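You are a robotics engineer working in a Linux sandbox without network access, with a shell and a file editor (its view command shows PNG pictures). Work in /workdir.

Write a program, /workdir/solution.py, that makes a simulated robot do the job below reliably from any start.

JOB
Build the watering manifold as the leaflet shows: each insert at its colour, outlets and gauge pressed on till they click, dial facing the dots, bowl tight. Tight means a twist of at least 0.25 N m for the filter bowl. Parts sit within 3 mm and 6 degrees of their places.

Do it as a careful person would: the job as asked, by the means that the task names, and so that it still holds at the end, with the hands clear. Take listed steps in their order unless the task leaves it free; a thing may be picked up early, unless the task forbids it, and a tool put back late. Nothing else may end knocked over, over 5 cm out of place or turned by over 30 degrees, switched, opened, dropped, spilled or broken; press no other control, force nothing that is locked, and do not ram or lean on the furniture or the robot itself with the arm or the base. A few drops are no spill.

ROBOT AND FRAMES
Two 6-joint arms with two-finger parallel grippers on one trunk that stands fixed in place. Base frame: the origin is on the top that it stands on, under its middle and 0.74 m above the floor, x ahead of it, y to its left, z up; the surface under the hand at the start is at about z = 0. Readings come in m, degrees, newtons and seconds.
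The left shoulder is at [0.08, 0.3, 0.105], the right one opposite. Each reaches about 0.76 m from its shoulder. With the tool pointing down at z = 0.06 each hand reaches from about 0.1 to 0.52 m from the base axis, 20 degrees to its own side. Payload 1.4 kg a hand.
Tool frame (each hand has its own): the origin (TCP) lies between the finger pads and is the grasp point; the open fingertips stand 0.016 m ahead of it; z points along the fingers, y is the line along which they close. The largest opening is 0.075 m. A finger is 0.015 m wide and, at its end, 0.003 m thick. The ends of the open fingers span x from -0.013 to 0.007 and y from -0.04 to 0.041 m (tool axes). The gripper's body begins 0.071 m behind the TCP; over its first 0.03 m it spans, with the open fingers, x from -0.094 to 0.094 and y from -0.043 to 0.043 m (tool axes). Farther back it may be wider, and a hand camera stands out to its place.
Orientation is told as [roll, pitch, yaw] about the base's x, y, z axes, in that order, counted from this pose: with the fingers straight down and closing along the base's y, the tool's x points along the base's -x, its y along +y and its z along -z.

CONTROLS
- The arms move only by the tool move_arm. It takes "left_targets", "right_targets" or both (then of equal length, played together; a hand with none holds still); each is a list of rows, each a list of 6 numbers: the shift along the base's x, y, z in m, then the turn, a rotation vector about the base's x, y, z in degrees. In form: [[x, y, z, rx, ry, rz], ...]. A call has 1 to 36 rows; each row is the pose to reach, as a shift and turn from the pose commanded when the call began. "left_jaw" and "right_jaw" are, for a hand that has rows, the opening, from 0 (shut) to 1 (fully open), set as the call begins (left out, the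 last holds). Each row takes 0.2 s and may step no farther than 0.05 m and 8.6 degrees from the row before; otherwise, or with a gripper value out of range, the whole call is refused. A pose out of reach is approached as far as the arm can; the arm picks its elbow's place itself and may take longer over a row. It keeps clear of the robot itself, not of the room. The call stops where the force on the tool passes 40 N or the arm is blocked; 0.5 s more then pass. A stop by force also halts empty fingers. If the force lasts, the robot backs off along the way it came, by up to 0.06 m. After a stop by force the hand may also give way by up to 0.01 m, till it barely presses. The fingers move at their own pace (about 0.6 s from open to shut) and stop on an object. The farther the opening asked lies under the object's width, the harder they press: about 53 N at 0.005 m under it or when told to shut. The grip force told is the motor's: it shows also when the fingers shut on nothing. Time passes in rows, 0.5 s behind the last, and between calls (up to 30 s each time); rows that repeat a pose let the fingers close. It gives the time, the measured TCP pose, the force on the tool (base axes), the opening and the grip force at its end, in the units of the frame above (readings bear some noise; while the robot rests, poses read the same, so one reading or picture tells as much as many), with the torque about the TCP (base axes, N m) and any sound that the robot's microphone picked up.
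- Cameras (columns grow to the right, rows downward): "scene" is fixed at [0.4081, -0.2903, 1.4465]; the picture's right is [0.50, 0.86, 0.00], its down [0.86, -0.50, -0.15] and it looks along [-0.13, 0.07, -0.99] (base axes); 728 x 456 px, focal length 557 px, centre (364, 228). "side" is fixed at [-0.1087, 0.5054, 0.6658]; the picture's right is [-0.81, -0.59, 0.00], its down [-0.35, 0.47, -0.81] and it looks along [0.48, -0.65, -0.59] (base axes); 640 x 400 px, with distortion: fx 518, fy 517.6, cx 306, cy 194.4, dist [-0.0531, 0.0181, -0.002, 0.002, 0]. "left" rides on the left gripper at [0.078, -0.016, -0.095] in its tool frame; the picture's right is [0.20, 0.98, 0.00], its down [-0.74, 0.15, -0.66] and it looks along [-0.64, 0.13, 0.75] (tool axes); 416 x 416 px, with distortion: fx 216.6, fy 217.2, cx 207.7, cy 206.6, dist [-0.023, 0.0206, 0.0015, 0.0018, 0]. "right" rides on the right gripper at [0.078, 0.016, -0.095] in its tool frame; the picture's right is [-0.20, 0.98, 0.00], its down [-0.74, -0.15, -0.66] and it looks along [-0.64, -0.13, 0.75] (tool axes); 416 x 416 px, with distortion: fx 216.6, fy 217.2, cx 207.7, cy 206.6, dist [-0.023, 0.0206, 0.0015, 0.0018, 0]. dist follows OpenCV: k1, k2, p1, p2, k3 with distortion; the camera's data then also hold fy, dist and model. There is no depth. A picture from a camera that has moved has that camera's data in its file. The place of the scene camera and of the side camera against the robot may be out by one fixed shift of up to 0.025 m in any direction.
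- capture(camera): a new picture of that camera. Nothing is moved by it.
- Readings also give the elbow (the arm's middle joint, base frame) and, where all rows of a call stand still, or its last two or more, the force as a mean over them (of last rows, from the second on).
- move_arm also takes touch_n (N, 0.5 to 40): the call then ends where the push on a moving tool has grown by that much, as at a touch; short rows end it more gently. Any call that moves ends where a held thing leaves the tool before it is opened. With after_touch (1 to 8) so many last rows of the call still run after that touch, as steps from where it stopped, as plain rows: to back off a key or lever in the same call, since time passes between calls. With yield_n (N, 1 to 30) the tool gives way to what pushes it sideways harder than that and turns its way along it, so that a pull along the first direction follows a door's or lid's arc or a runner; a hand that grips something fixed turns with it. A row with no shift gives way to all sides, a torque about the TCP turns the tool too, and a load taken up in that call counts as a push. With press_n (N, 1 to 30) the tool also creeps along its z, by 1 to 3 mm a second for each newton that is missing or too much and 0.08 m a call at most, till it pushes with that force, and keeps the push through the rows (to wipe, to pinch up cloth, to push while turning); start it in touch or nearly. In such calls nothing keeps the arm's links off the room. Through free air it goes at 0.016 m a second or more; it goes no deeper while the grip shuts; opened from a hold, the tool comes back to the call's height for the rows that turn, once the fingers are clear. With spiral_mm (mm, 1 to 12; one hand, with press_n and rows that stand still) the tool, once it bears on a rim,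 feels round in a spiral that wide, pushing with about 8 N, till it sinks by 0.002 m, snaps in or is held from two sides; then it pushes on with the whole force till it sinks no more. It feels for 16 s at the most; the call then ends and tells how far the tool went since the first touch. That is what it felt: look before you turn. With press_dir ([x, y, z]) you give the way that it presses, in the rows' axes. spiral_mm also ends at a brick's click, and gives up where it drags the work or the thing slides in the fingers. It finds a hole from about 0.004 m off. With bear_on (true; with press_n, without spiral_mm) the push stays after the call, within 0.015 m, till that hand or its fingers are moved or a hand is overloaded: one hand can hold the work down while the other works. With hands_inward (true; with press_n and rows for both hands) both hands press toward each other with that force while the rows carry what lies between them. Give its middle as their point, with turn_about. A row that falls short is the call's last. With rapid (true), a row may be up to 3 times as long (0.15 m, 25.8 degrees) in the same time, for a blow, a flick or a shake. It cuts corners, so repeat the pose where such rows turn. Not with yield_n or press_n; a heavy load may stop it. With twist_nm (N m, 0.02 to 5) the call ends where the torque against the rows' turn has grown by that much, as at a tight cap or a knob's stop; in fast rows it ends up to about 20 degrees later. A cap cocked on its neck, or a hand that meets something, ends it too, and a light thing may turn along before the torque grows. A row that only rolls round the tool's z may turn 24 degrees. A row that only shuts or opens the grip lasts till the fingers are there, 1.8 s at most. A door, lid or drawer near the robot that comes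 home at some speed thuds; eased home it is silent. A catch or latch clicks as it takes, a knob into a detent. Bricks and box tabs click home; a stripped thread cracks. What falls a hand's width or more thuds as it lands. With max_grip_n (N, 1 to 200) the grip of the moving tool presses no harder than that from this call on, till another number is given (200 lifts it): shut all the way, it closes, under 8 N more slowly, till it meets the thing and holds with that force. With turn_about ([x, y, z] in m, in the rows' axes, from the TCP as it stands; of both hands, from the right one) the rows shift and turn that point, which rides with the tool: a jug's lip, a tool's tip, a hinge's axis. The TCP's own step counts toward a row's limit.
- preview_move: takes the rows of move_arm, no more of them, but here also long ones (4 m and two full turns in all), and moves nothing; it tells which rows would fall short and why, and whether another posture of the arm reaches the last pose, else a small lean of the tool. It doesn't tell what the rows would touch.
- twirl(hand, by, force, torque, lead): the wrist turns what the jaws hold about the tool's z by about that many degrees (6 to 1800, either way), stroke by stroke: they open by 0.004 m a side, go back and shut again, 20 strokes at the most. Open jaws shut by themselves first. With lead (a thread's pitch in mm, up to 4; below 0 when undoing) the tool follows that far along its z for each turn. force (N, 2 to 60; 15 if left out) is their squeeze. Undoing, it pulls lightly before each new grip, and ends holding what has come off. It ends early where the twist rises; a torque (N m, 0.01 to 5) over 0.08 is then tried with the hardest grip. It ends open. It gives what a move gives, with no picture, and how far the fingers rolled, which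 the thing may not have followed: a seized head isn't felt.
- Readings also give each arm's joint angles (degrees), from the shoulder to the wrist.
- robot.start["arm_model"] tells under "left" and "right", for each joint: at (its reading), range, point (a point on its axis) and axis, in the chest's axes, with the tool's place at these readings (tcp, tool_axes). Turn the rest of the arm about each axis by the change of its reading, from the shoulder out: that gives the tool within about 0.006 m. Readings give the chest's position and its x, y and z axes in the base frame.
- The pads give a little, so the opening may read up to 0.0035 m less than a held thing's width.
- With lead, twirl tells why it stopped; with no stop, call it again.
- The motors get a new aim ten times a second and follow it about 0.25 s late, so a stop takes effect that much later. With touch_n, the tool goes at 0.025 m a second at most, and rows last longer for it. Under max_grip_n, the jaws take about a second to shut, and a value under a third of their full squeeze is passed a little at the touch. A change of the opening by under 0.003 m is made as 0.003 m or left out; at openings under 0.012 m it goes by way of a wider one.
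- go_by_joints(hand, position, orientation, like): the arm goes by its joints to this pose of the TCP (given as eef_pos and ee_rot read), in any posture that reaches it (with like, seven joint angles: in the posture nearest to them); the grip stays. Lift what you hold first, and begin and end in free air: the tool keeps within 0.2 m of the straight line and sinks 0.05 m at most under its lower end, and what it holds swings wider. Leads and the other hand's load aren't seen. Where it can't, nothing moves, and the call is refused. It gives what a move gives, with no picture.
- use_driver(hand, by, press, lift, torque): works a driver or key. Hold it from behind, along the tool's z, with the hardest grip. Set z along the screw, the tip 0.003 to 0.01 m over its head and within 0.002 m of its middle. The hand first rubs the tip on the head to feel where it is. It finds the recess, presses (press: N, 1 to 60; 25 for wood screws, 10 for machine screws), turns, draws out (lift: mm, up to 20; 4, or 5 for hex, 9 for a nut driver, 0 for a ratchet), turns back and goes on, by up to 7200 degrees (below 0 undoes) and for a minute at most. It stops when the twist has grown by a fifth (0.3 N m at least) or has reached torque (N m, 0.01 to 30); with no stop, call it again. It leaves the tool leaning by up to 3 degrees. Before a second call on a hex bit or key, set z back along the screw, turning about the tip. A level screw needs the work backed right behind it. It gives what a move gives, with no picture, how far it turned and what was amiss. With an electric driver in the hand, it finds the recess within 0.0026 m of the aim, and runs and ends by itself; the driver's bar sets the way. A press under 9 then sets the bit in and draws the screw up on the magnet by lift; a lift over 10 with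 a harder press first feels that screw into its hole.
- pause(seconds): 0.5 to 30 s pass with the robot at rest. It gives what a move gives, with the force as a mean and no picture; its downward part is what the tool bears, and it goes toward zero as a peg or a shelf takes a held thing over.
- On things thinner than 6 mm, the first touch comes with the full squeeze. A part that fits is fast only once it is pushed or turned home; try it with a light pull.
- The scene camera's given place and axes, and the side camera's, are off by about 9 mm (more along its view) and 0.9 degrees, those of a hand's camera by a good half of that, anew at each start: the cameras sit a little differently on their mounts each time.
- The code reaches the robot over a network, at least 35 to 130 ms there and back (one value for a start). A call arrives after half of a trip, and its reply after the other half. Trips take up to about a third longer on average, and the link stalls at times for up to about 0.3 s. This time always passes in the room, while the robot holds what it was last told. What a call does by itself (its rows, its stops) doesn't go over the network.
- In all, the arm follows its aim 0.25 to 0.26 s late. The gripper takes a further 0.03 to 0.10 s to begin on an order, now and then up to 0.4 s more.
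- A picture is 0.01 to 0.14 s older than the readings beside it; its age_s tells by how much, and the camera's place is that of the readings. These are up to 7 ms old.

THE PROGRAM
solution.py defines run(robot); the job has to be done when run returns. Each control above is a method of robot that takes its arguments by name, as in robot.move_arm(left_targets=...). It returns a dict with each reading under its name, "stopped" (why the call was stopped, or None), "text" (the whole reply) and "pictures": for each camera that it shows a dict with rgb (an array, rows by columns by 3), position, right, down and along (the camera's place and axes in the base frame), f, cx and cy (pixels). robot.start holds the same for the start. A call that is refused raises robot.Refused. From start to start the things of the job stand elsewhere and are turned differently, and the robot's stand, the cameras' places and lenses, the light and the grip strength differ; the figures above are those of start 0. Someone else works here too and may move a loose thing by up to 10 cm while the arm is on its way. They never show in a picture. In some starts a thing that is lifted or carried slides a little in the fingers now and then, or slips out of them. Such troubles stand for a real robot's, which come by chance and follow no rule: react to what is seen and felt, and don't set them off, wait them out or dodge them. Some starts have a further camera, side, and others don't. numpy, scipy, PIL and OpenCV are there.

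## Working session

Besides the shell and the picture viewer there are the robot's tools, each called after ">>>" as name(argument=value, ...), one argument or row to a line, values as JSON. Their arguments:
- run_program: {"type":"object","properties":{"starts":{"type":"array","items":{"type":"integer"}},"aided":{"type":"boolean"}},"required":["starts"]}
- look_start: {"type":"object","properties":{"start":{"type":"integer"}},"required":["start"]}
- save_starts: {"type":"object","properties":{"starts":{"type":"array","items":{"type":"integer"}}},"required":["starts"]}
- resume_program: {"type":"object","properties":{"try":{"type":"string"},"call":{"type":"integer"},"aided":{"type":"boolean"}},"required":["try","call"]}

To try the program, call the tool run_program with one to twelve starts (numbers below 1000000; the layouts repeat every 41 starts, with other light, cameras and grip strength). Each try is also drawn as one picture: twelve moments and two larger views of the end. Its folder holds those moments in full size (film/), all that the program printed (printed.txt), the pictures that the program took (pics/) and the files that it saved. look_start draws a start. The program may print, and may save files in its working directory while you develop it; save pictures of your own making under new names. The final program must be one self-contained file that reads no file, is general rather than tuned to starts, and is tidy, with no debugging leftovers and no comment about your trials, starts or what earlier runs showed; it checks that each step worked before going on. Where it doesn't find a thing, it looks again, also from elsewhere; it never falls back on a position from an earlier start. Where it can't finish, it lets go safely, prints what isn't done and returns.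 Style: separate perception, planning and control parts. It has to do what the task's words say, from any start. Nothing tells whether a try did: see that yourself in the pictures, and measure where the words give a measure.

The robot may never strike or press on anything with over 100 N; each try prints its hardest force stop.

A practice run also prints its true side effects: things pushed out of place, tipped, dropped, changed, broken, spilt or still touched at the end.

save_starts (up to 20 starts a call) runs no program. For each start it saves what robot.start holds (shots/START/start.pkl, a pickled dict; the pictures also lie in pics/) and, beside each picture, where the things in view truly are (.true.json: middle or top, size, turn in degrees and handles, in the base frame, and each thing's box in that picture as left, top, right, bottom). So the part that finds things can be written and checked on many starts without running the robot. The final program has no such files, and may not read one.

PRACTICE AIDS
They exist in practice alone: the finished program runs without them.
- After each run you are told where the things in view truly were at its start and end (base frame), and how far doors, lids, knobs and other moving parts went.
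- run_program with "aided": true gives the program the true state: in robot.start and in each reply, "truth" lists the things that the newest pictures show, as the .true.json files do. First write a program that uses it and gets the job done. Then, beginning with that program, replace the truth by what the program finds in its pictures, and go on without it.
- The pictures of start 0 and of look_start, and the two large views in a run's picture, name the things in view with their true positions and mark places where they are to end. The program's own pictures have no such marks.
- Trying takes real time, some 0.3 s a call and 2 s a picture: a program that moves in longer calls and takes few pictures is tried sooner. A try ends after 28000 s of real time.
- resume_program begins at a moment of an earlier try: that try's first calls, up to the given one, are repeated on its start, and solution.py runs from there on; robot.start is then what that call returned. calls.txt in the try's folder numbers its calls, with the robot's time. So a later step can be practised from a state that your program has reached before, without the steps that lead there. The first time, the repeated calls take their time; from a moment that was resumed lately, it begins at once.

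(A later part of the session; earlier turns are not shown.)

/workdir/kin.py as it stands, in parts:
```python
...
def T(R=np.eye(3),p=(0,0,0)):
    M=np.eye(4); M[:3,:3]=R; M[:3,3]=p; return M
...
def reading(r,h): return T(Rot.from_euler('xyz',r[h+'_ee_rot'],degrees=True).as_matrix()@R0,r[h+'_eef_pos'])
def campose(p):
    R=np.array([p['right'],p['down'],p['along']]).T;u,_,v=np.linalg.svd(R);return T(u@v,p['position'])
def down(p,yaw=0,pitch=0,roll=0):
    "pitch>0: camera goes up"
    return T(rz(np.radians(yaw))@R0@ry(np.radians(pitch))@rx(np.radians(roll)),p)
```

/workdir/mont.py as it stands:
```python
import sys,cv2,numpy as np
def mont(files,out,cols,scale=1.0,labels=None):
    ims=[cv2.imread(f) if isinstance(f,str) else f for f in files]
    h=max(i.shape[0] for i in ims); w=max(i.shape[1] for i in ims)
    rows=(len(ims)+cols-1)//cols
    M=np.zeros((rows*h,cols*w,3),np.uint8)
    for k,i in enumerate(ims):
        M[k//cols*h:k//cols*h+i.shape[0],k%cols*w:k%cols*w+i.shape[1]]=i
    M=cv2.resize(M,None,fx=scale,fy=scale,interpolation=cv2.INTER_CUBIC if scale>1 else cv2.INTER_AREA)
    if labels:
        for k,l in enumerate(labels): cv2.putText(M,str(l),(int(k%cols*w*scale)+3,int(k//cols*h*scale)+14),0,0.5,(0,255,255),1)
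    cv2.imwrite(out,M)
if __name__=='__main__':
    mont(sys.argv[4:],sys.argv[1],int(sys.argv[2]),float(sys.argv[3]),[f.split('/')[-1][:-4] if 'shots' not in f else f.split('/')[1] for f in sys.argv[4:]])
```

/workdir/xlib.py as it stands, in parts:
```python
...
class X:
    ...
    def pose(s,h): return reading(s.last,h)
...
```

>>> run_program(
  starts=[1,42,83],
)

```text
start 1: the program ran to its end; ended at 181 s after 174 calls; force stops 0; side effects: none; picture: runs/006_start1/film.png
truly, at the start (base frame, m): blue flow insert middle [0.513, -0.472, 0.014], turned 49.0 degrees; yellow flow insert middle [0.496, -0.32, 0.014], turned -135.0 degrees; red flow insert middle [0.397, -0.519, 0.014], turned -115.0 degrees; white flow insert middle [0.492, -0.372, 0.014], turned 48.0 degrees; green flow insert middle [0.539, -0.399, 0.014], turned 149.0 degrees; filter screen middle [0.44, 0.058, 0.035], turned 151.0 degrees; seal ring middle [0.241, -0.057, 0.011], turned -85.0 degrees; barbed outlet middle [0.318, -0.57, 0.015], turned -53.0 degrees; barbed outlet middle [0.304, -0.639, 0.015], turned 57.0 degrees; barbed outlet middle [0.368, -0.584, 0.027], turned -93.0 degrees; barbed outlet middle [0.483, -0.651, 0.015], turned -102.0 degrees; barbed outlet middle [0.508, -0.546, 0.027], turned -123.0 degrees; filter bowl middle [0.474, 0.002, 0.025], turned 81.0 degrees; pressure gauge middle [0.491, -0.108, 0.01], turned 5.0 degrees; tool case middle [0.47, 0.22, 0.058], turned 179.0 degrees; insert strip middle [0.44, -0.44, 0.009], turned -90.0 degrees
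truly, at the end (base frame, m): blue flow insert middle [0.513, -0.472, 0.014], turned 49.0 degrees; yellow flow insert middle [0.496, -0.32, 0.014], turned -135.0 degrees; red flow insert middle [0.397, -0.519, 0.014], turned -115.0 degrees; white flow insert middle [0.492, -0.372, 0.014], turned 48.0 degrees; green flow insert middle [0.539, -0.399, 0.014], turned 149.0 degrees; filter screen middle [0.44, 0.058, 0.035], turned 151.0 degrees; seal ring middle [0.241, -0.057, 0.011], turned -85.0 degrees; barbed outlet middle [0.318, -0.57, 0.015], turned -53.0 degrees; barbed outlet middle [0.304, -0.639, 0.015], turned 57.0 degrees; barbed outlet middle [0.368, -0.584, 0.027], turned -93.0 degrees; barbed outlet middle [0.483, -0.651, 0.015], turned -102.0 degrees; barbed outlet middle [0.508, -0.546, 0.027], turned -123.0 degrees; filter bowl middle [0.474, 0.002, 0.025], turned 81.0 degrees; pressure gauge middle [0.491, -0.108, 0.01], turned 5.0 degrees; ring rest middle [0.241, -0.057, 0.006], turned -85.0 degrees; tool case middle [0.47, 0.22, 0.058], turned 179.0 degrees
4, -0.5, 0.3]
1 -1 [-0.2 -0.7  0. ] [-0.15 -0.    0.   -0.   -0.    0.05] [0.4, -0.2, -0.3]
1 -1 [-0.3 -0.9 -0.1] [-0.17 -0.01  0.04 -0.03  0.   -0.07] [-1.1, -0.2, -0.3]
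1 -1 [-0.1 -1.5  0.3] [-0.26 -0.05 -0.03 -0.02 -0.02 -0.26] [-0.2, 0.4, -0.1]
1 -1 [-0.4 -1.5  0. ] [-0.26 -0.01  0.01 -0.    0.   -0.26] [-0.5, 1.2, -0.8]
1 -1 [ 1.2 -2.   0.9] [-0.27  0.04 -0.31 -0.04  0.03 -0.27] [-2.5, 0.4, -1.7]
1 1 [0.3 0.4 0. ] [ 0.08  0.04 -0.06  0.01 -0.    0.08] [-0.8, 0.5, -1.0]
1 1 [0.2 0.7 0.1] [ 0.13  0.   -0.02  0.02 -0.    0.03] [-0.9, -0.4, 1.1]
2 1 [-0.2 -0.1  0.1] [-0.02 -0.04  0.03  0.01  0.   -0.02] [0.0, 0.2, -1.0]
2 1 [-0.4  0.2  0.5] [ 0.03 -0.02 -0.07  0.19  0.02  0.03] [-1.6, 0.9, -1.2]
2 1 [ 0.4 -0.5  1.9] [-0.07  0.07 -0.52  0.45  0.   -0.07] [-1.3, 0.2, -0.1]
2 1 [-0.2  0.5  1.1] [ 0.08 -0.   -0.23  0.33  0.02  0.09] [-1.1, 0.7, -0.6]
2 -1 [0.1 0.  0. ] [-0.01 -0.07  0.07 -0.1  -0.02 -0.01] [-2.2, -0.3, -1.1]
2 -1 [ 0.2 -0.1 -0.1] [-0.01  0.05 -0.04 -0.01  0.   -0.01] [-1.1, 0.2, -0.6]
2 -1 [ 0.6 -0.3 -0.2] [-0.04  0.06 -0.05 -0.11 -0.02 -0.04] [-1.0, -0.1, 0.3]
2 -1 [ 0.6  0.4 -0.4] [ 0.12 -0.09  0.17 -0.3   0.05  0.02] [1.5, 0.0, 0.2]
2 -1 [ 0.6 -0.2 -0.6] [-0.02  0.06  0.04 -0.2  -0.02 -0.02] [1.2, -1.6, 0.7]
2 -1 [-0.6 -0.1 -1.9] [-0.03  0.01  0.44 -0.35  0.02 -0.03] [0.0, 0.5, 0.4]
2 1 [-0.3  0.3  0.1] [-0.01 -0.06  0.05  0.03 -0.1  -0.01] [-0.9, -0.3, -0.2]
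2 1 [ 0.  -0.1  0. ] [-0.02  0.01 -0.01  0.    0.   -0.02] [1.0, 0.5, -0.7]
pause [0.  0.1 0. ]
0.75 0.056 0.1
0.5 0.038 0.1
0.25 0.0191 0.0
0 0.0 44.4
1 0.0751 0.1
go right [ 0.2  -0.2   0.13] err [ 1.4  5.9 -2.2] [ 0.86  0.55  0.07 -1.   -0.47  0.76] F [0.5, 0.1, -0.7] t 162.7
go left [0.2  0.3  0.22] err [3.9 1.8 2.1] [ 0.75  0.24 -0.3  -0.74  0.29  0.99] F [0.5, 0.7, 0.9] t 164.4
go left [0.17 0.05 0.24] err [-3.5  1.3 -4.7] [-1.27  0.4   0.03  0.84 -1.71 -1.67] F [-0.6, 0.9, -1.4] t 167.6
go right [ 0.15 -0.12  0.04] err [-2.9 -3.5  4.8] [-0.1  -1.7   0.28  1.17 -0.18  0.1 ] F [0.4, -0.1, 0.1] t 169.2
go right [ 0.19 -0.14  0.04] err [ 0.1 -4.6 -2.4] [-0.39 -0.51  1.12 -0.57  0.5   0.41] F [-0.3, -1.5, -0.9] t 172.8
go right [ 0.19 -0.14  0.04] err [1.5 1.1 0. ] [ 0.14 -0.1   0.06 -0.45  0.4  -0.06] F [-0.2, -1.8, 0.1] t 174.3
go right [ 0.15 -0.12  0.13] err [ 1.   0.9 -5.1] [ 0.15  0.71  0.59 -1.01  0.1  -1.05] F [-1.6, 0.0, -2.0] t 177.6
go right [ 0.19 -0.14  0.13] err [-0.5 -1.1  3.1] [-0.48  0.18 -0.84  1.01 -0.37  0.72] F [-0.6, -2.1, -0.6] t 181.2
real 204.01853322982788

start 42: the program ran to its end; ended at 161 s after 159 calls; force stops 0; side effects: none; picture: runs/006_start42/film.png
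truly, at the start (base frame, m): blue flow insert middle [0.513, -0.472, 0.014], turned 49.0 degrees; yellow flow insert middle [0.496, -0.32, 0.014], turned -135.0 degrees; red flow insert middle [0.397, -0.519, 0.014], turned -115.0 degrees; white flow insert middle [0.492, -0.372, 0.014], turned 48.0 degrees; green flow insert middle [0.539, -0.399, 0.014], turned 149.0 degrees; filter screen middle [0.44, 0.058, 0.035], turned 151.0 degrees; seal ring middle [0.241, -0.057, 0.011], turned -85.0 degrees; barbed outlet middle [0.318, -0.57, 0.015], turned -53.0 degrees; barbed outlet middle [0.304, -0.639, 0.015], turned 57.0 degrees; barbed outlet middle [0.368, -0.584, 0.027], turned -93.0 degrees; barbed outlet middle [0.483, -0.651, 0.015], turned -102.0 degrees; barbed outlet middle [0.508, -0.546, 0.027], turned -123.0 degrees; filter bowl middle [0.474, 0.002, 0.025], turned 81.0 degrees; pressure gauge middle [0.491, -0.108, 0.01], turned 5.0 degrees; tool case middle [0.47, 0.22, 0.058], turned 179.0 degrees; insert strip middle [0.44, -0.44, 0.009], turned -90.0 degrees
truly, at the end (base frame, m): blue flow insert middle [0.513, -0.472, 0.014], turned 49.0 degrees; yellow flow insert middle [0.496, -0.32, 0.014], turned -135.0 degrees; red flow insert middle [0.397, -0.519, 0.014], turned -115.0 degrees; white flow insert middle [0.492, -0.372, 0.014], turned 48.0 degrees; green flow insert middle [0.539, -0.399, 0.014], turned 149.0 degrees; filter screen middle [0.44, 0.058, 0.035], turned 151.0 degrees; seal ring middle [0.241, -0.057, 0.011], turned -85.0 degrees; barbed outlet middle [0.318, -0.57, 0.015], turned -53.0 degrees; barbed outlet middle [0.304, -0.639, 0.015], turned 57.0 degrees; barbed outlet middle [0.368, -0.584, 0.027], turned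 -93.0 degrees; barbed outlet middle [0.483, -0.651, 0.015], turned -102.0 degrees; barbed outlet middle [0.508, -0.546, 0.027], turned -123.0 degrees; filter bowl middle [0.474, 0.002, 0.025], turned 81.0 degrees; pressure gauge middle [0.491, -0.108, 0.01], turned 5.0 degrees; insert strip middle [0.44, -0.44, 0.009], turned -90.0 degrees; tool case middle [0.47, 0.22, 0.058], turned 179.0 degrees
6, -0.1, -0.4]
0 -1 [ 0.  -0.3  0.1] [-0.05  0.01 -0.04  0.03  0.   -0.05] [0.8, -0.4, -0.6]
0 -1 [-1.3  0.3 -1.3] [-0.01  0.03  0.31 -0.03 -0.03 -0.01] [2.3, 0.0, 0.6]
0 -1 [-2.3  0.6 -1.1] [ 0.01 -0.11  0.47  0.05 -0.    0.01] [1.4, -0.5, 0.6]
0 -1 [-1.9  0.   0.1] [-0.06 -0.32  0.41  0.    0.02 -0.06] [1.8, -0.7, 0.4]
0 -1 [-1.6  0.4  0.8] [ 0.   -0.38  0.32  0.07 -0.    0.  ] [2.0, -0.4, 0.0]
0 1 [-0.1  0.  -0.1] [-0.   -0.02  0.05 -0.03  0.   -0.  ] [1.1, 0.1, -0.5]
0 1 [ 0.1  0.4 -0.1] [ 0.07  0.    0.02 -0.02 -0.    0.07] [-0.8, 0.0, 0.4]
1 1 [ 0.2  0.5 -0.2] [ 0.1   0.02  0.02 -0.04 -0.    0.  ] [-0.7, -0.9, 0.5]
1 1 [0.2 1.5 0.1] [ 0.28 -0.04  0.03  0.01 -0.    0.08] [-0.3, -1.5, -0.2]
1 1 [ 0.3  1.5 -0.1] [ 0.28 -0.01  0.04 -0.03 -0.    0.08] [0.0, -0.6, -1.1]
1 1 [0.9 1.2 0.1] [ 0.22  0.04 -0.1  -0.04 -0.03  0.22] [1.0, -0.8, 0.2]
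1 -1 [-0.2 -0.3  0.1] [-0.06 -0.03  0.02  0.01  0.   -0.06] [0.6, -0.2, -0.1]
1 -1 [-0.2 -1.1 -0.2] [-0.21  0.02  0.02 -0.04  0.   -0.01] [-0.3, -0.3, 0.2]
1 -1 [-0.3 -0.4  0. ] [-0.08 -0.04  0.06 -0.01  0.   -0.08] [0.1, 1.0, 0.1]
1 -1 [ 0.  -0.7  0.2] [-0.11  0.03 -0.08  0.05  0.   -0.11] [-0.4, 0.1, -0.6]
1 -1 [-0.5 -1.9 -0.1] [-0.34 -0.01  0.03 -0.02  0.   -0.24] [-0.9, 0.9, -0.4]
1 -1 [ 0.  -1.2  0. ] [-0.19  0.06 -0.08  0.02  0.   -0.19] [-0.5, 0.9, -1.2]
1 1 [0.2 0.5 0. ] [ 0.1   0.01 -0.02  0.   -0.    0.  ] [0.3, -0.1, -1.0]
1 1 [0.1 0.7 0.1] [ 0.12 -0.11  0.1  -0.09 -0.02  0.02] [0.5, -0.3, -0.2]
2 1 [-0.4  0.   0.2] [-0.    0.   -0.03  0.12  0.02 -0.  ] [-1.1, 0.3, -1.5]
2 1 [0.1 0.1 0.1] [ 0.02  0.01 -0.04  0.03 -0.    0.02] [0.1, -0.3, -1.2]
2 1 [ 1.  -0.4  2.1] [-0.   -0.02 -0.49  0.29  0.05 -0.  ] [-1.7, 0.6, -0.9]
2 1 [-0.1  0.4  1.3] [ 0.03  0.04 -0.33  0.41 -0.07  0.03] [-0.9, 0.2, -1.4]
2 -1 [ 0.2 -0.3 -0.1] [ 0.01  0.04 -0.03 -0.04  0.1   0.01] [-0.1, 0.2, -0.9]
2 -1 [ 0.1 -0.1  0. ] [-0.02 -0.06  0.07 -0.1  -0.02 -0.02] [-0.1, 0.1, 0.8]
2 -1 [ 0.  -0.4  0. ] [-0.08  0.02 -0.03  0.01 -0.    0.02] [0.1, -0.1, 1.4]
2 -1 [ 1.  -0.1 -0.5] [-0.01 -0.04  0.12 -0.36 -0.07 -0.01] [1.0, -0.1, -0.2]
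2 -1 [ 0.   0.1 -1.8] [ 0.02  0.04  0.36 -0.4  -0.    0.02] [0.9, -1.0, -0.5]
2 -1 [-0.4  0.1 -1.5] [ 0.   -0.05  0.41 -0.36 -0.    0.  ] [2.0, -0.3, 0.3]
2 1 [-0.2  0.   0.1] [ 0.    0.05 -0.06  0.12  0.02  0.  ] [1.2, -1.3, 0.0]
2 1 [-0.1  0.5  0.1] [ 0.09 -0.05  0.05  0.01  0.   -0.01] [-0.2, 0.1, -0.8]
pause [0. 0. 0.]
0.75 0.056 0.1
0.5 0.038 0.1
0.25 0.0191 0.0
0 0.0 44.1
1 0.0751 0.0
real 184.7475254535675

start 83: the program ran to its end; ended at 169 s after 159 calls; force stops 0; side effects: none; picture: runs/006_start83/film.png
truly, at the start (base frame, m): blue flow insert middle [0.513, -0.472, 0.014], turned 49.0 degrees; yellow flow insert middle [0.496, -0.32, 0.014], turned -135.0 degrees; red flow insert middle [0.397, -0.519, 0.014], turned -115.0 degrees; white flow insert middle [0.492, -0.372, 0.014], turned 48.0 degrees; green flow insert middle [0.539, -0.399, 0.014], turned 149.0 degrees; filter screen middle [0.44, 0.058, 0.035], turned 151.0 degrees; seal ring middle [0.241, -0.057, 0.011], turned -85.0 degrees; barbed outlet middle [0.318, -0.57, 0.015], turned -53.0 degrees; barbed outlet middle [0.304, -0.639, 0.015], turned 57.0 degrees; barbed outlet middle [0.368, -0.584, 0.027], turned -93.0 degrees; barbed outlet middle [0.483, -0.651, 0.015], turned -102.0 degrees; barbed outlet middle [0.508, -0.546, 0.027], turned -123.0 degrees; filter bowl middle [0.474, 0.002, 0.025], turned 81.0 degrees; pressure gauge middle [0.491, -0.108, 0.01], turned 5.0 degrees; tool case middle [0.47, 0.22, 0.058], turned 179.0 degrees; insert strip middle [0.44, -0.44, 0.009], turned -90.0 degrees
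truly, at the end (base frame, m): blue flow insert middle [0.513, -0.472, 0.014], turned 49.0 degrees; yellow flow insert middle [0.496, -0.32, 0.014], turned -135.0 degrees; red flow insert middle [0.397, -0.519, 0.014], turned -115.0 degrees; white flow insert middle [0.492, -0.372, 0.014], turned 48.0 degrees; green flow insert middle [0.539, -0.399, 0.014], turned 149.0 degrees; filter screen middle [0.44, 0.058, 0.035], turned 151.0 degrees; seal ring middle [0.241, -0.057, 0.011], turned -85.0 degrees; barbed outlet middle [0.318, -0.57, 0.015], turned -53.0 degrees; barbed outlet middle [0.304, -0.639, 0.015], turned 57.0 degrees; barbed outlet middle [0.368, -0.584, 0.027], turned -93.0 degrees; barbed outlet middle [0.483, -0.651, 0.015], turned -102.0 degrees; barbed outlet middle [0.508, -0.546, 0.027], turned -123.0 degrees; filter bowl middle [0.474, 0.002, 0.025], turned 81.0 degrees; pressure gauge middle [0.491, -0.108, 0.01], turned 5.0 degrees; insert strip middle [0.44, -0.44, 0.009], turned -90.0 degrees; tool case middle [0.47, 0.22, 0.058], turned 179.0 degrees
 -0.01] [-0.3, -0.6, -0.3]
0 -1 [-0.1 -0.4  0.1] [-0.08 -0.1   0.08 -0.09 -0.02 -0.08] [1.3, -0.5, 0.8]
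0 -1 [-1.2  0.4 -1.1] [ 0.04 -0.07  0.38 -0.12  0.05  0.04] [1.6, -0.3, 0.1]
0 -1 [-0.9  0.3 -1.3] [-0.01  0.03  0.3  -0.11 -0.05 -0.01] [3.1, -0.4, 1.0]
0 -1 [-2.1  0.3 -0.3] [ 0.02 -0.28  0.48  0.    0.05 -0.18] [1.5, -0.1, 0.4]
0 -1 [-0.8 -0.8  0. ] [-0.17 -0.22  0.27 -0.15 -0.02 -0.17] [2.8, 0.4, 0.4]
0 1 [ 0.   0.5 -0.1] [ 0.08 -0.02  0.05 -0.03 -0.    0.08] [1.2, -0.8, 0.6]
0 1 [ 0.2  0.  -0.1] [ 0.01  0.05 -0.04 -0.01 -0.    0.01] [0.9, 0.4, -0.6]
1 1 [0.4 0.8 0.3] [ 0.16  0.03 -0.11  0.08 -0.    0.06] [-0.4, 0.2, -0.3]
1 1 [ 0.1  0.7 -0.1] [ 0.12 -0.11  0.14 -0.13 -0.02  0.02] [0.6, -0.1, 0.5]
1 1 [0.4 0.8 0. ] [ 0.16  0.04 -0.06  0.01 -0.    0.06] [0.8, -0.5, 0.7]
1 1 [0.3 1.6 0.3] [ 0.28 -0.02 -0.04  0.06 -0.    0.18] [1.5, -0.5, 0.4]
1 -1 [-0.1 -0.4  0. ] [-0.07 -0.    0.   -0.    0.   -0.07] [1.2, -1.1, -0.1]
1 -1 [-0.2 -1.3 -0.4] [-0.24  0.04  0.04 -0.08  0.   -0.04] [0.5, 0.1, -0.2]
1 -1 [-0.1 -0.4  0. ] [-0.07 -0.    0.   -0.    0.   -0.07] [0.3, 0.1, 0.5]
1 -1 [-0.4 -0.7  0.2] [-0.14 -0.05  0.02  0.03  0.   -0.04] [-0.3, 1.1, -0.7]
1 -1 [-0.2 -1.1  0. ] [-0.19  0.01 -0.02  0.    0.   -0.19] [-0.9, -0.4, -1.1]
1 -1 [-0.1 -1.   0.1] [-0.17  0.03 -0.06  0.03  0.   -0.17] [-0.5, 1.4, 0.0]
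1 1 [0.1 0.1 0. ] [ 0.02  0.02 -0.02  0.   -0.    0.02] [-0.5, -0.2, -0.2]
1 1 [0.1 0.8 0. ] [ 0.15 -0.02  0.03 -0.01 -0.    0.05] [-1.4, -0.3, 0.2]
2 1 [-0.1  0.1  0.1] [ 0.01 -0.03  0.01  0.01 -0.    0.01] [-0.5, -0.4, -0.5]
2 1 [ 0.2 -0.2  0.6] [-0.02  0.04 -0.19  0.15  0.   -0.02] [-1.0, -0.6, -1.2]
2 1 [0.4 0.  1.7] [ 0.   -0.05 -0.35  0.3  -0.02  0.  ] [-1.0, 0.5, -0.9]
2 1 [ 0.1 -0.2  1.7] [-0.03 -0.01 -0.38  0.39  0.   -0.03] [-0.9, 0.3, -1.6]
2 -1 [ 0.3 -0.1 -0.1] [-0.    0.07 -0.07 -0.    0.   -0.  ] [-0.2, 0.1, -0.4]
2 -1 [0.1 0.  0. ] [-0.01 -0.07  0.07 -0.1  -0.02 -0.01] [0.4, -0.1, -0.6]
2 -1 [ 0.9  0.  -0.5] [ 0.06 -0.    0.08 -0.3   0.05  0.06] [0.7, -0.8, 0.5]
2 -1 [ 0.4 -0.2 -0.8] [-0.03  0.02  0.13 -0.25 -0.02 -0.03] [0.8, 0.1, 0.2]
2 -1 [-0.4  0.  -1.6] [-0.    0.04  0.33 -0.27  0.02 -0.  ] [1.7, -1.1, -0.2]
2 -1 [ 0.5 -0.4 -0.9] [-0.07 -0.03  0.21 -0.37 -0.05 -0.07] [2.8, 0.5, 1.6]
2 1 [-0.7  0.4 -0.4] [0.06 0.02 0.1  0.07 0.05 0.06] [0.1, -1.3, -0.1]
2 1 [-0.2 -0.1  0.1] [-0.02 -0.04  0.03  0.01  0.   -0.02] [0.8, -0.8, 0.0]
pause [0.  0.1 0.1]
0.75 0.056 0.1
0.5 0.038 0.0
0.25 0.0191 0.0
0 0.0 44.4
1 0.0749 0.1
real 188.32511854171753
```

```bash
cd /workdir
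ls -l --time-style=full-iso runs/006_start*/log.pkl; grep start runs/006_start*/printed.txt | head -3; ls runs/006_start1/pics/*left.png; python3 mont.py v/a.png 3 1.5 $(ls runs/006_start1/pics/*_left.png | tail -5)
```

```text
-rw-r--r-- 1 agent agent 47733806 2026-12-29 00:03:39.153605910 +0000 runs/006_start1/log.pkl
-rw-r--r-- 1 agent agent 43570850 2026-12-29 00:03:23.021605229 +0000 runs/006_start42/log.pkl
-rw-r--r-- 1 agent agent 43571767 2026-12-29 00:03:26.565605379 +0000 runs/006_start83/log.pkl
runs/006_start1/printed.txt:start 1798502415.138708
runs/006_start42/printed.txt:start 1798502418.2775702
runs/006_start83/printed.txt:start 1798502418.247568
runs/006_start1/pics/000_left.png
runs/006_start1/pics/188_left.png
runs/006_start1/pics/192_left.png
runs/006_start1/pics/195_left.png
runs/006_start1/pics/197_left.png
runs/006_start1/pics/199_left.png
```

View /workdir/v/a.png

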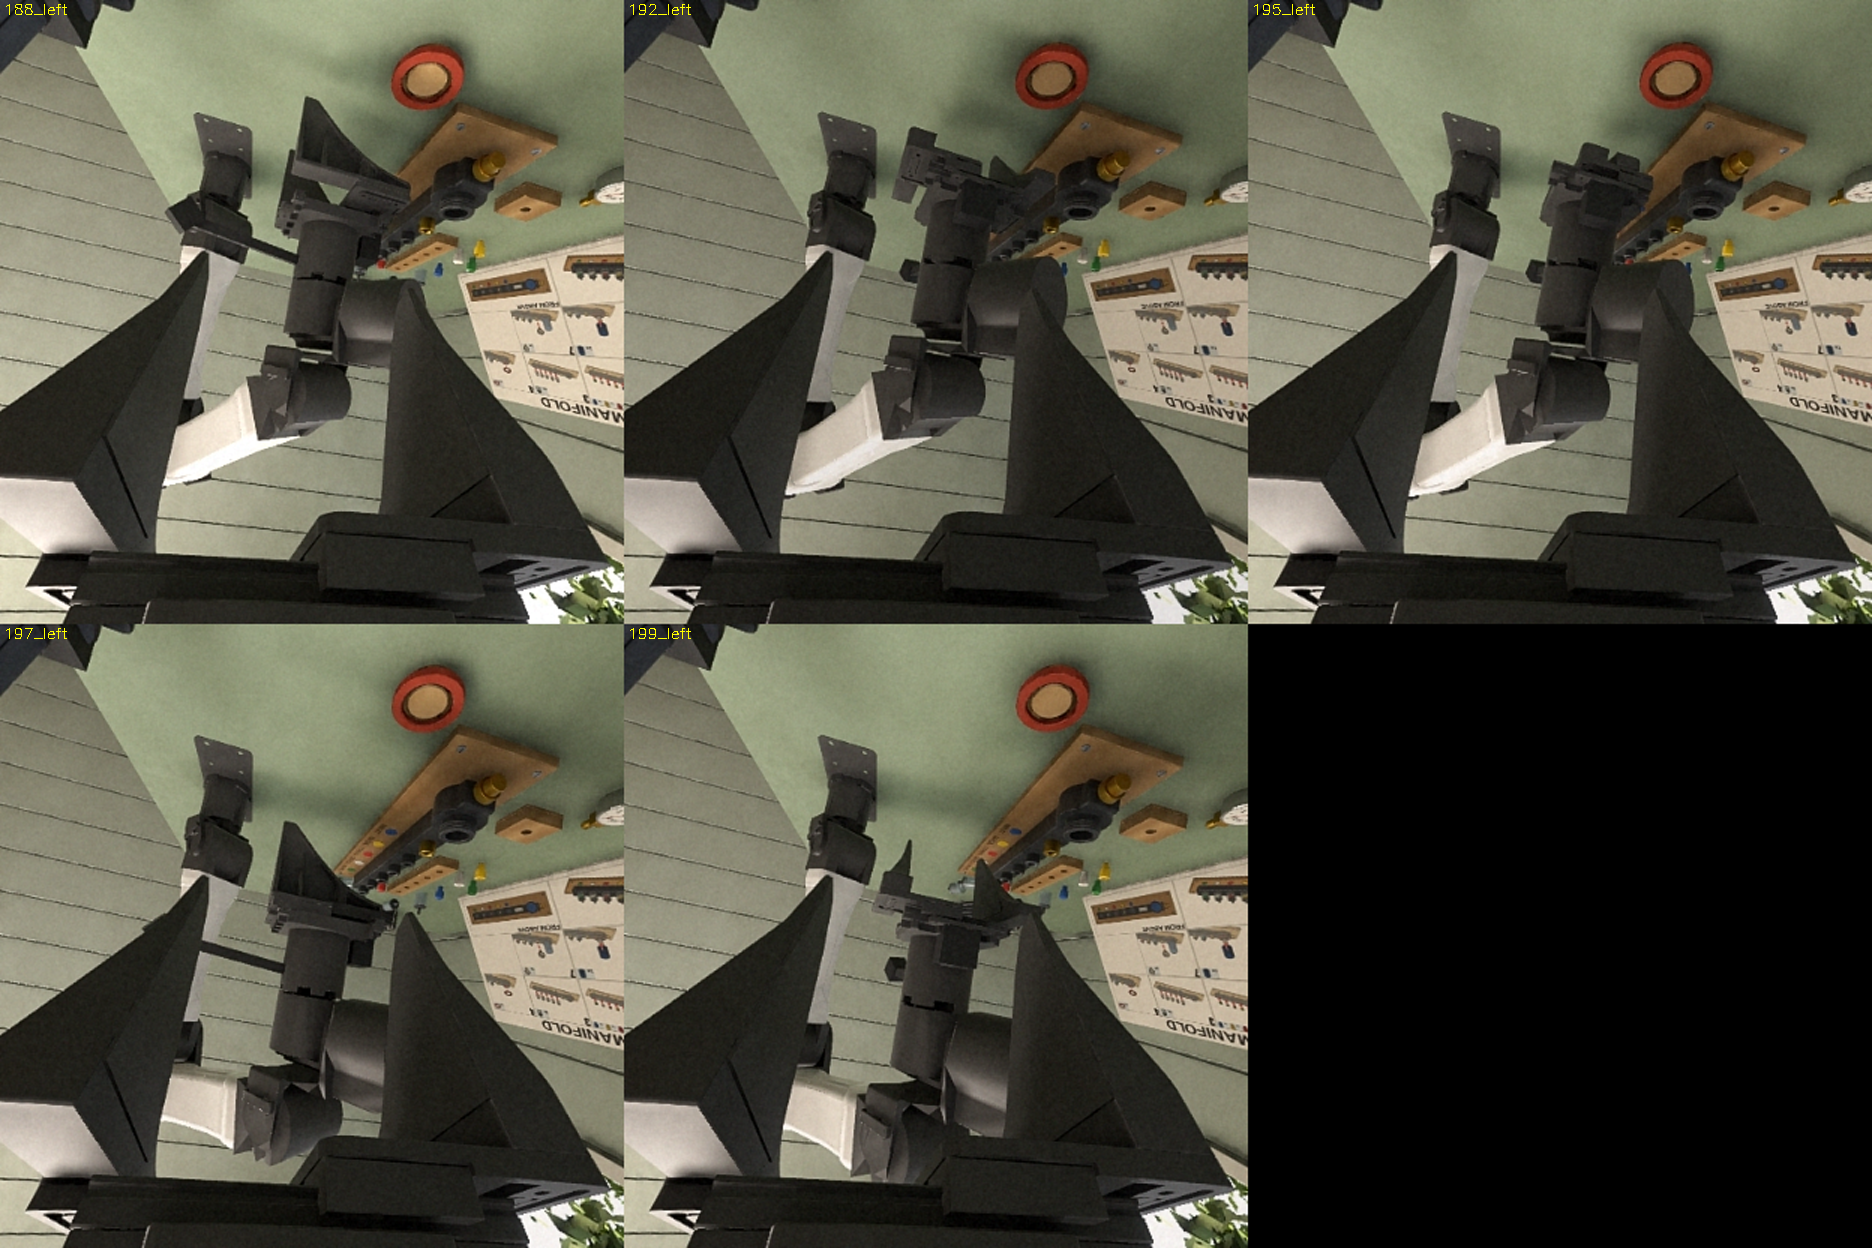

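```bash
cd /workdir; cat > dev.py <<'E'
import pickle,cv2,numpy as np
from kin import *
from mont import mont
np.set_printoptions(precision=4,suppress=True,linewidth=170)
def rv(R): return Rot.from_matrix(R).as_rotvec(degrees=True)
def Kof(p): return np.array([[p['f'],0,p['cx']],[0,p.get('fy',p['f']),p['cy']],[0,0,1]]),np.array(p.get('dist',np.zeros(5)),float)
def proj(p,C,X):
    X=np.atleast_2d(X);Y=(X-C[:3,3])@C[:3,:3];x=Y[:,0]/Y[:,2];y=Y[:,1]/Y[:,2]
    K,d=Kof(p);r=x*x+y*y;g=1+r*(d[0]+r*(d[1]+r*d[4]))
    return np.c_[K[0,0]*(x*g+2*d[2]*x*y+d[3]*(r+2*x*x))+K[0,2],K[1,1]*(y*g+d[2]*(r+2*y*y)+2*d[3]*x*y)+K[1,2]]
def ray(p,C,uv):
    K,d=Kof(p);u=cv2.undistortPoints(np.array(uv,float).reshape(-1,1,2),K,d).reshape(-1,2)
    return np.c_[u,np.ones(len(u))]@C[:3,:3].T
def hit(p,C,uv,z=0):
    r=ray(p,C,uv);return C[:3,3]+r*((z-C[2,3])/r[:,2])[:,None]
def caps(run,cam=None):
    L=pickle.load(open(f'runs/{run}/log.pkl','rb'))
    return [(t[2],r['pictures'][t[1]]) for t,r in L if t[0]=='cap' and cam in(None,t[1])]
def tf(M,X): return np.asarray(X)@M[:3,:3].T+M[:3,3]
def rect(p,C,M,x0,x1,y0,y1,res):
    "resample picture on the plane z=0 of M"
    xs=np.arange(x0,x1,res);ys=np.arange(y0,y1,res);X,Y=np.meshgrid(xs,ys)
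    uv=proj(p,C,tf(M,np.c_[X.ravel(),Y.ravel(),0*X.ravel()])).astype(np.float32).reshape(*X.shape,2)
    return cv2.remap(p['rgb'][...,::-1].copy(),uv[...,0],uv[...,1],cv2.INTER_CUBIC)
def grid(im,x0,x1,y0,y1,res,st=.02):
    for v in np.arange(np.ceil(x0/st)*st,x1,st):
        u=int((v-x0)/res);im[::3,u]=(0,255,255);cv2.putText(im,'%d'%round(v*1000),(u+1,10),0,.35,(0,255,255))
    for v in np.arange(np.ceil(y0/st)*st,y1,st):
        u=int((v-y0)/res);im[u,::3]=(0,255,255);cv2.putText(im,'%d'%round(v*1000),(0,u-1),0,.35,(0,255,255))
    return im
def gam(im,g=.55): return (255*(im/255.)**g).astype(np.uint8)
E
python3 - <<'E'
from dev import *
c=caps('006_start1','left');ims=[]
for k,(A,off) in [(0,(np.array([[1,0,0],[0,0,1],[0,-1,0]]).T,.04)),(3,(np.array([[1,0,0],[0,0,1],[0,-1,0]]).T,.04)),(4,(np.array([[0,1,0],[0,0,1],[1,0,0]]).T,None))]:
    s,p=c[k];M=reading(s,'right')@T(A,(0,off,0) if off else (-.04,0,0))
    b=(-.15,.13,-.26,.05,.00045)
    ims.append(grid(gam(rect(p,campose(p),M,*b)),*b))
mont(ims,'v/a.png',3)
E
```

```text
(no output)
```

View /workdir/v/a.png

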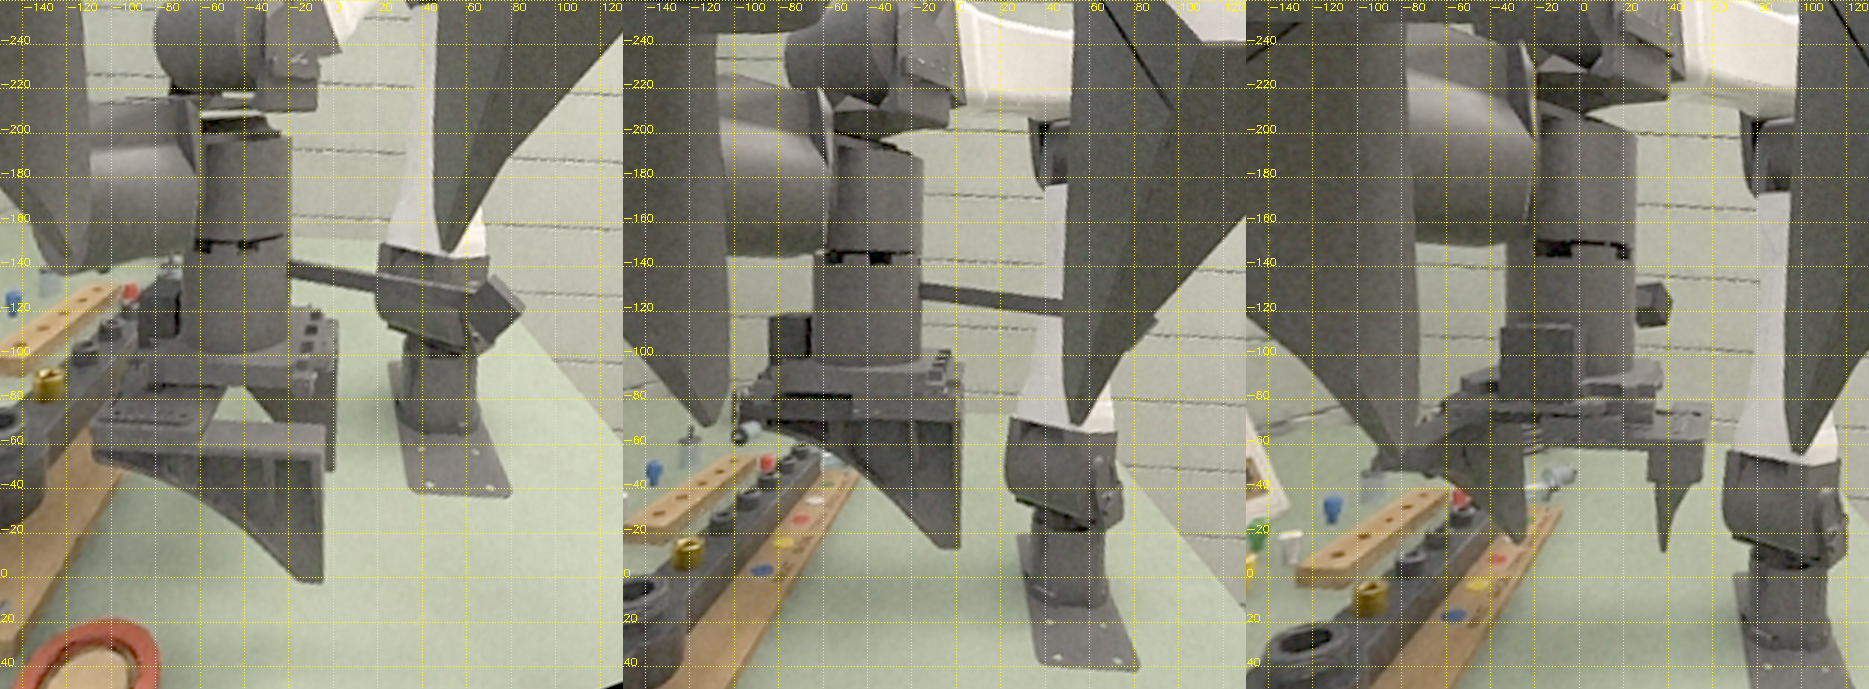

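```bash
cd /workdir; python3 - <<'E'
from dev import *
c=caps('006_start42','right')
print(len(c))
mont([p['rgb'][...,::-1] for s,p in c[:20]],'v/a.png',5,.9,list(range(20)))
E
```

```text
78
```

View /workdir/v/a.png

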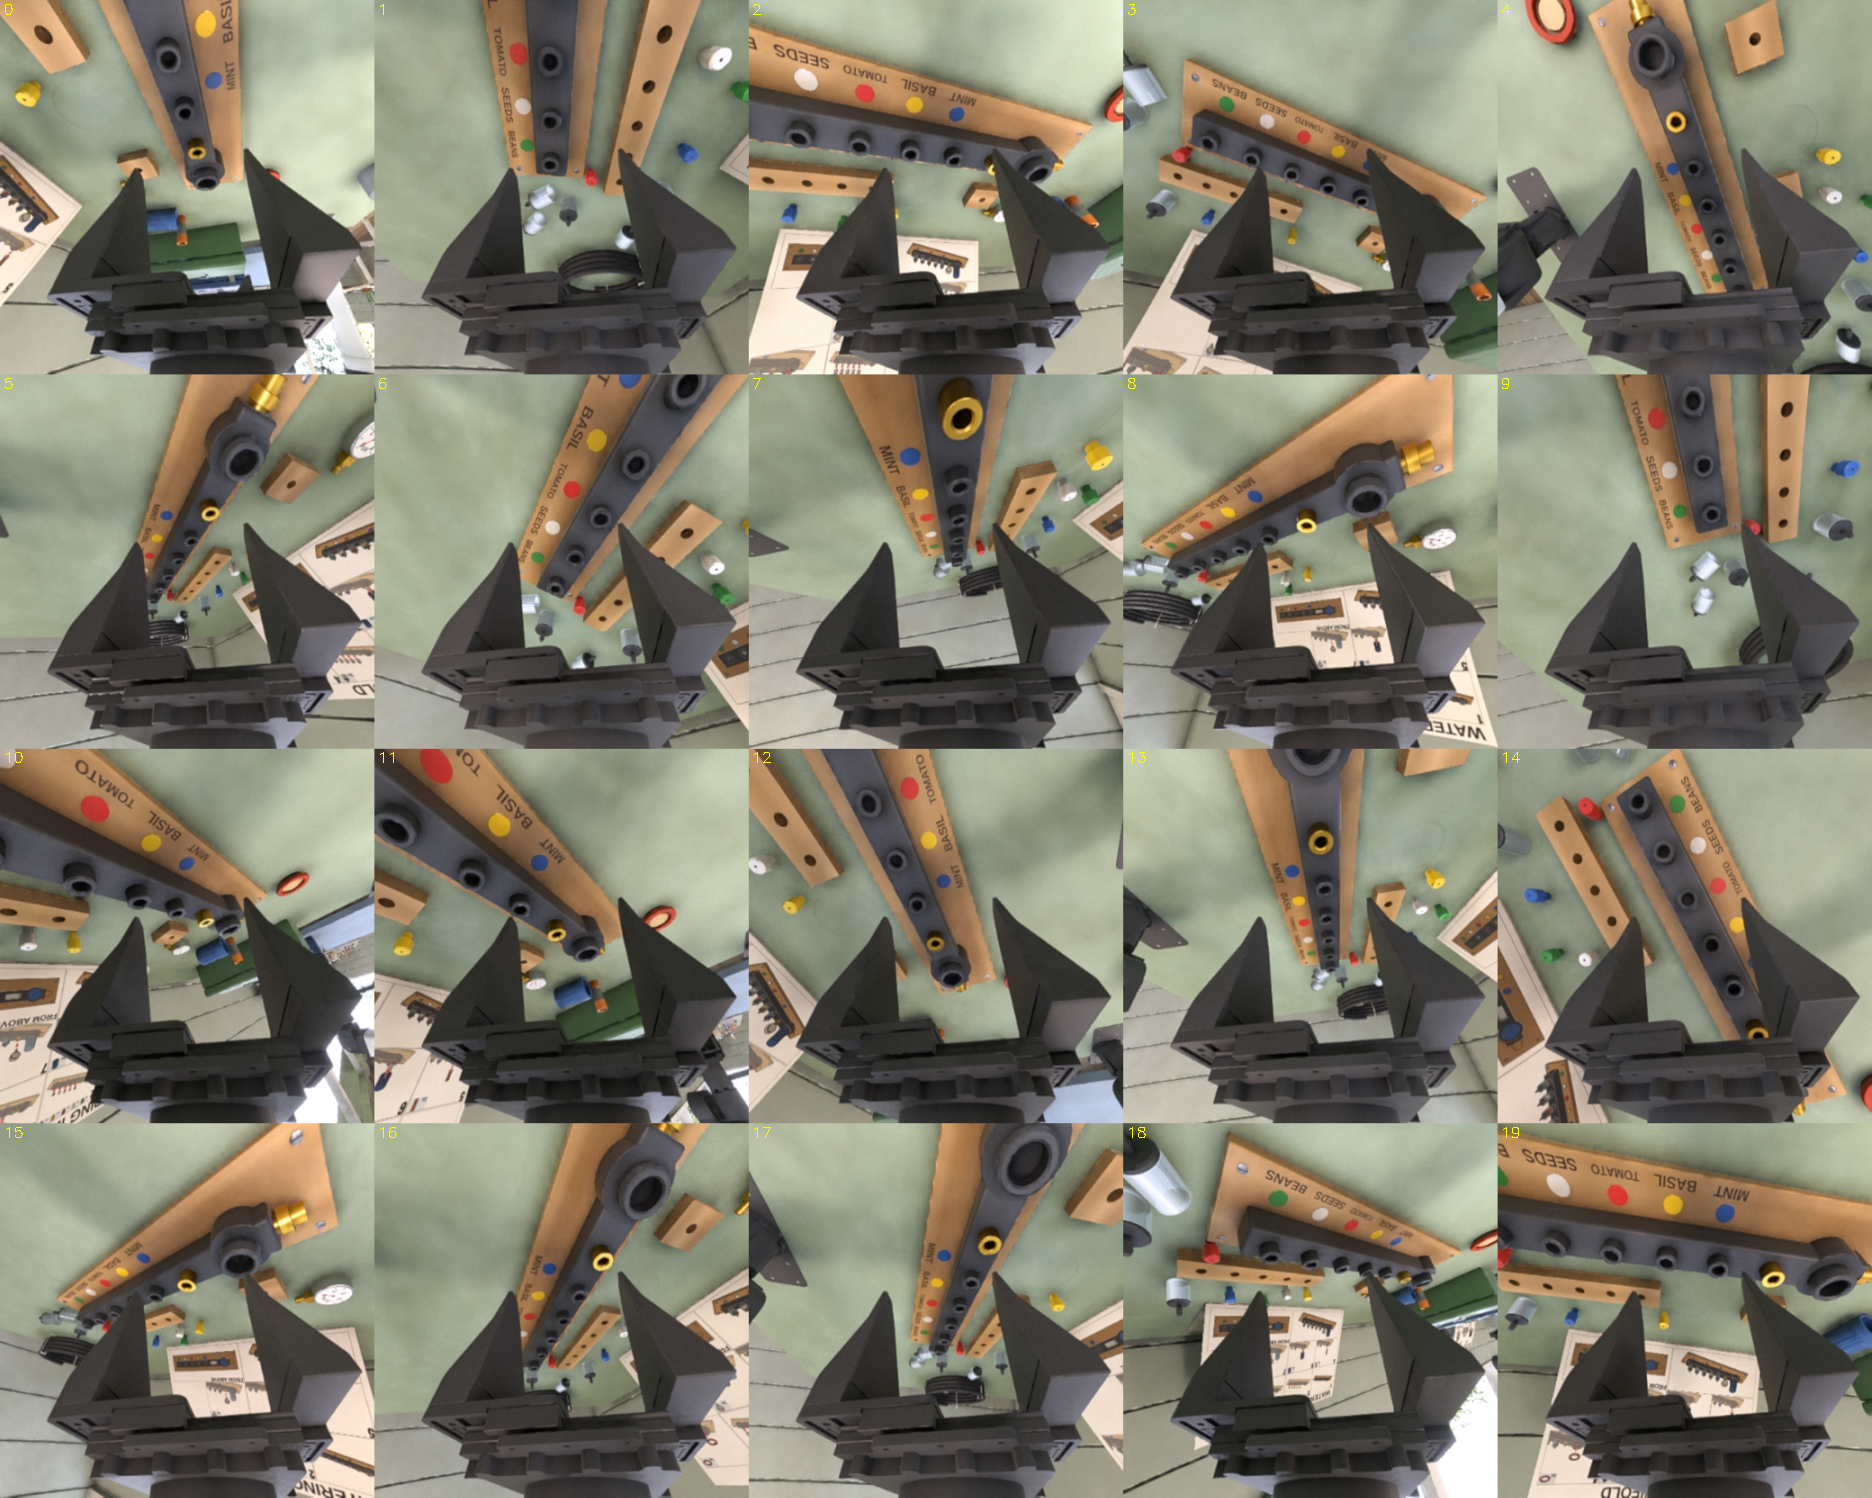

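```bash
cd /workdir; python3 - <<'E'
from dev import *
s=pickle.load(open('shots/1/start.pkl','rb'));p=s['pictures']['scene']
M=T(rz(-np.pi/2)@np.diag([1,-1,-1]),(.33,-.39,.012))
b=(-.34,.2,-.2,.12,.0004)
a=grid(rect(p,campose(p),M,*b),*b)
c=caps('006_start42','right');ims=[a]
b=(-.34,.2,-.09,.09,.0004)
for k,z in((4,.012),(4,.045)):
    s,p=c[k];M[2,3]=z;ims.append(grid(gam(rect(p,campose(p),M,*b),.7),*b))
cv2.imwrite('v/a.png',np.vstack([i[:,:1350] for i in ims]))
E
```

```text
(no output)
```

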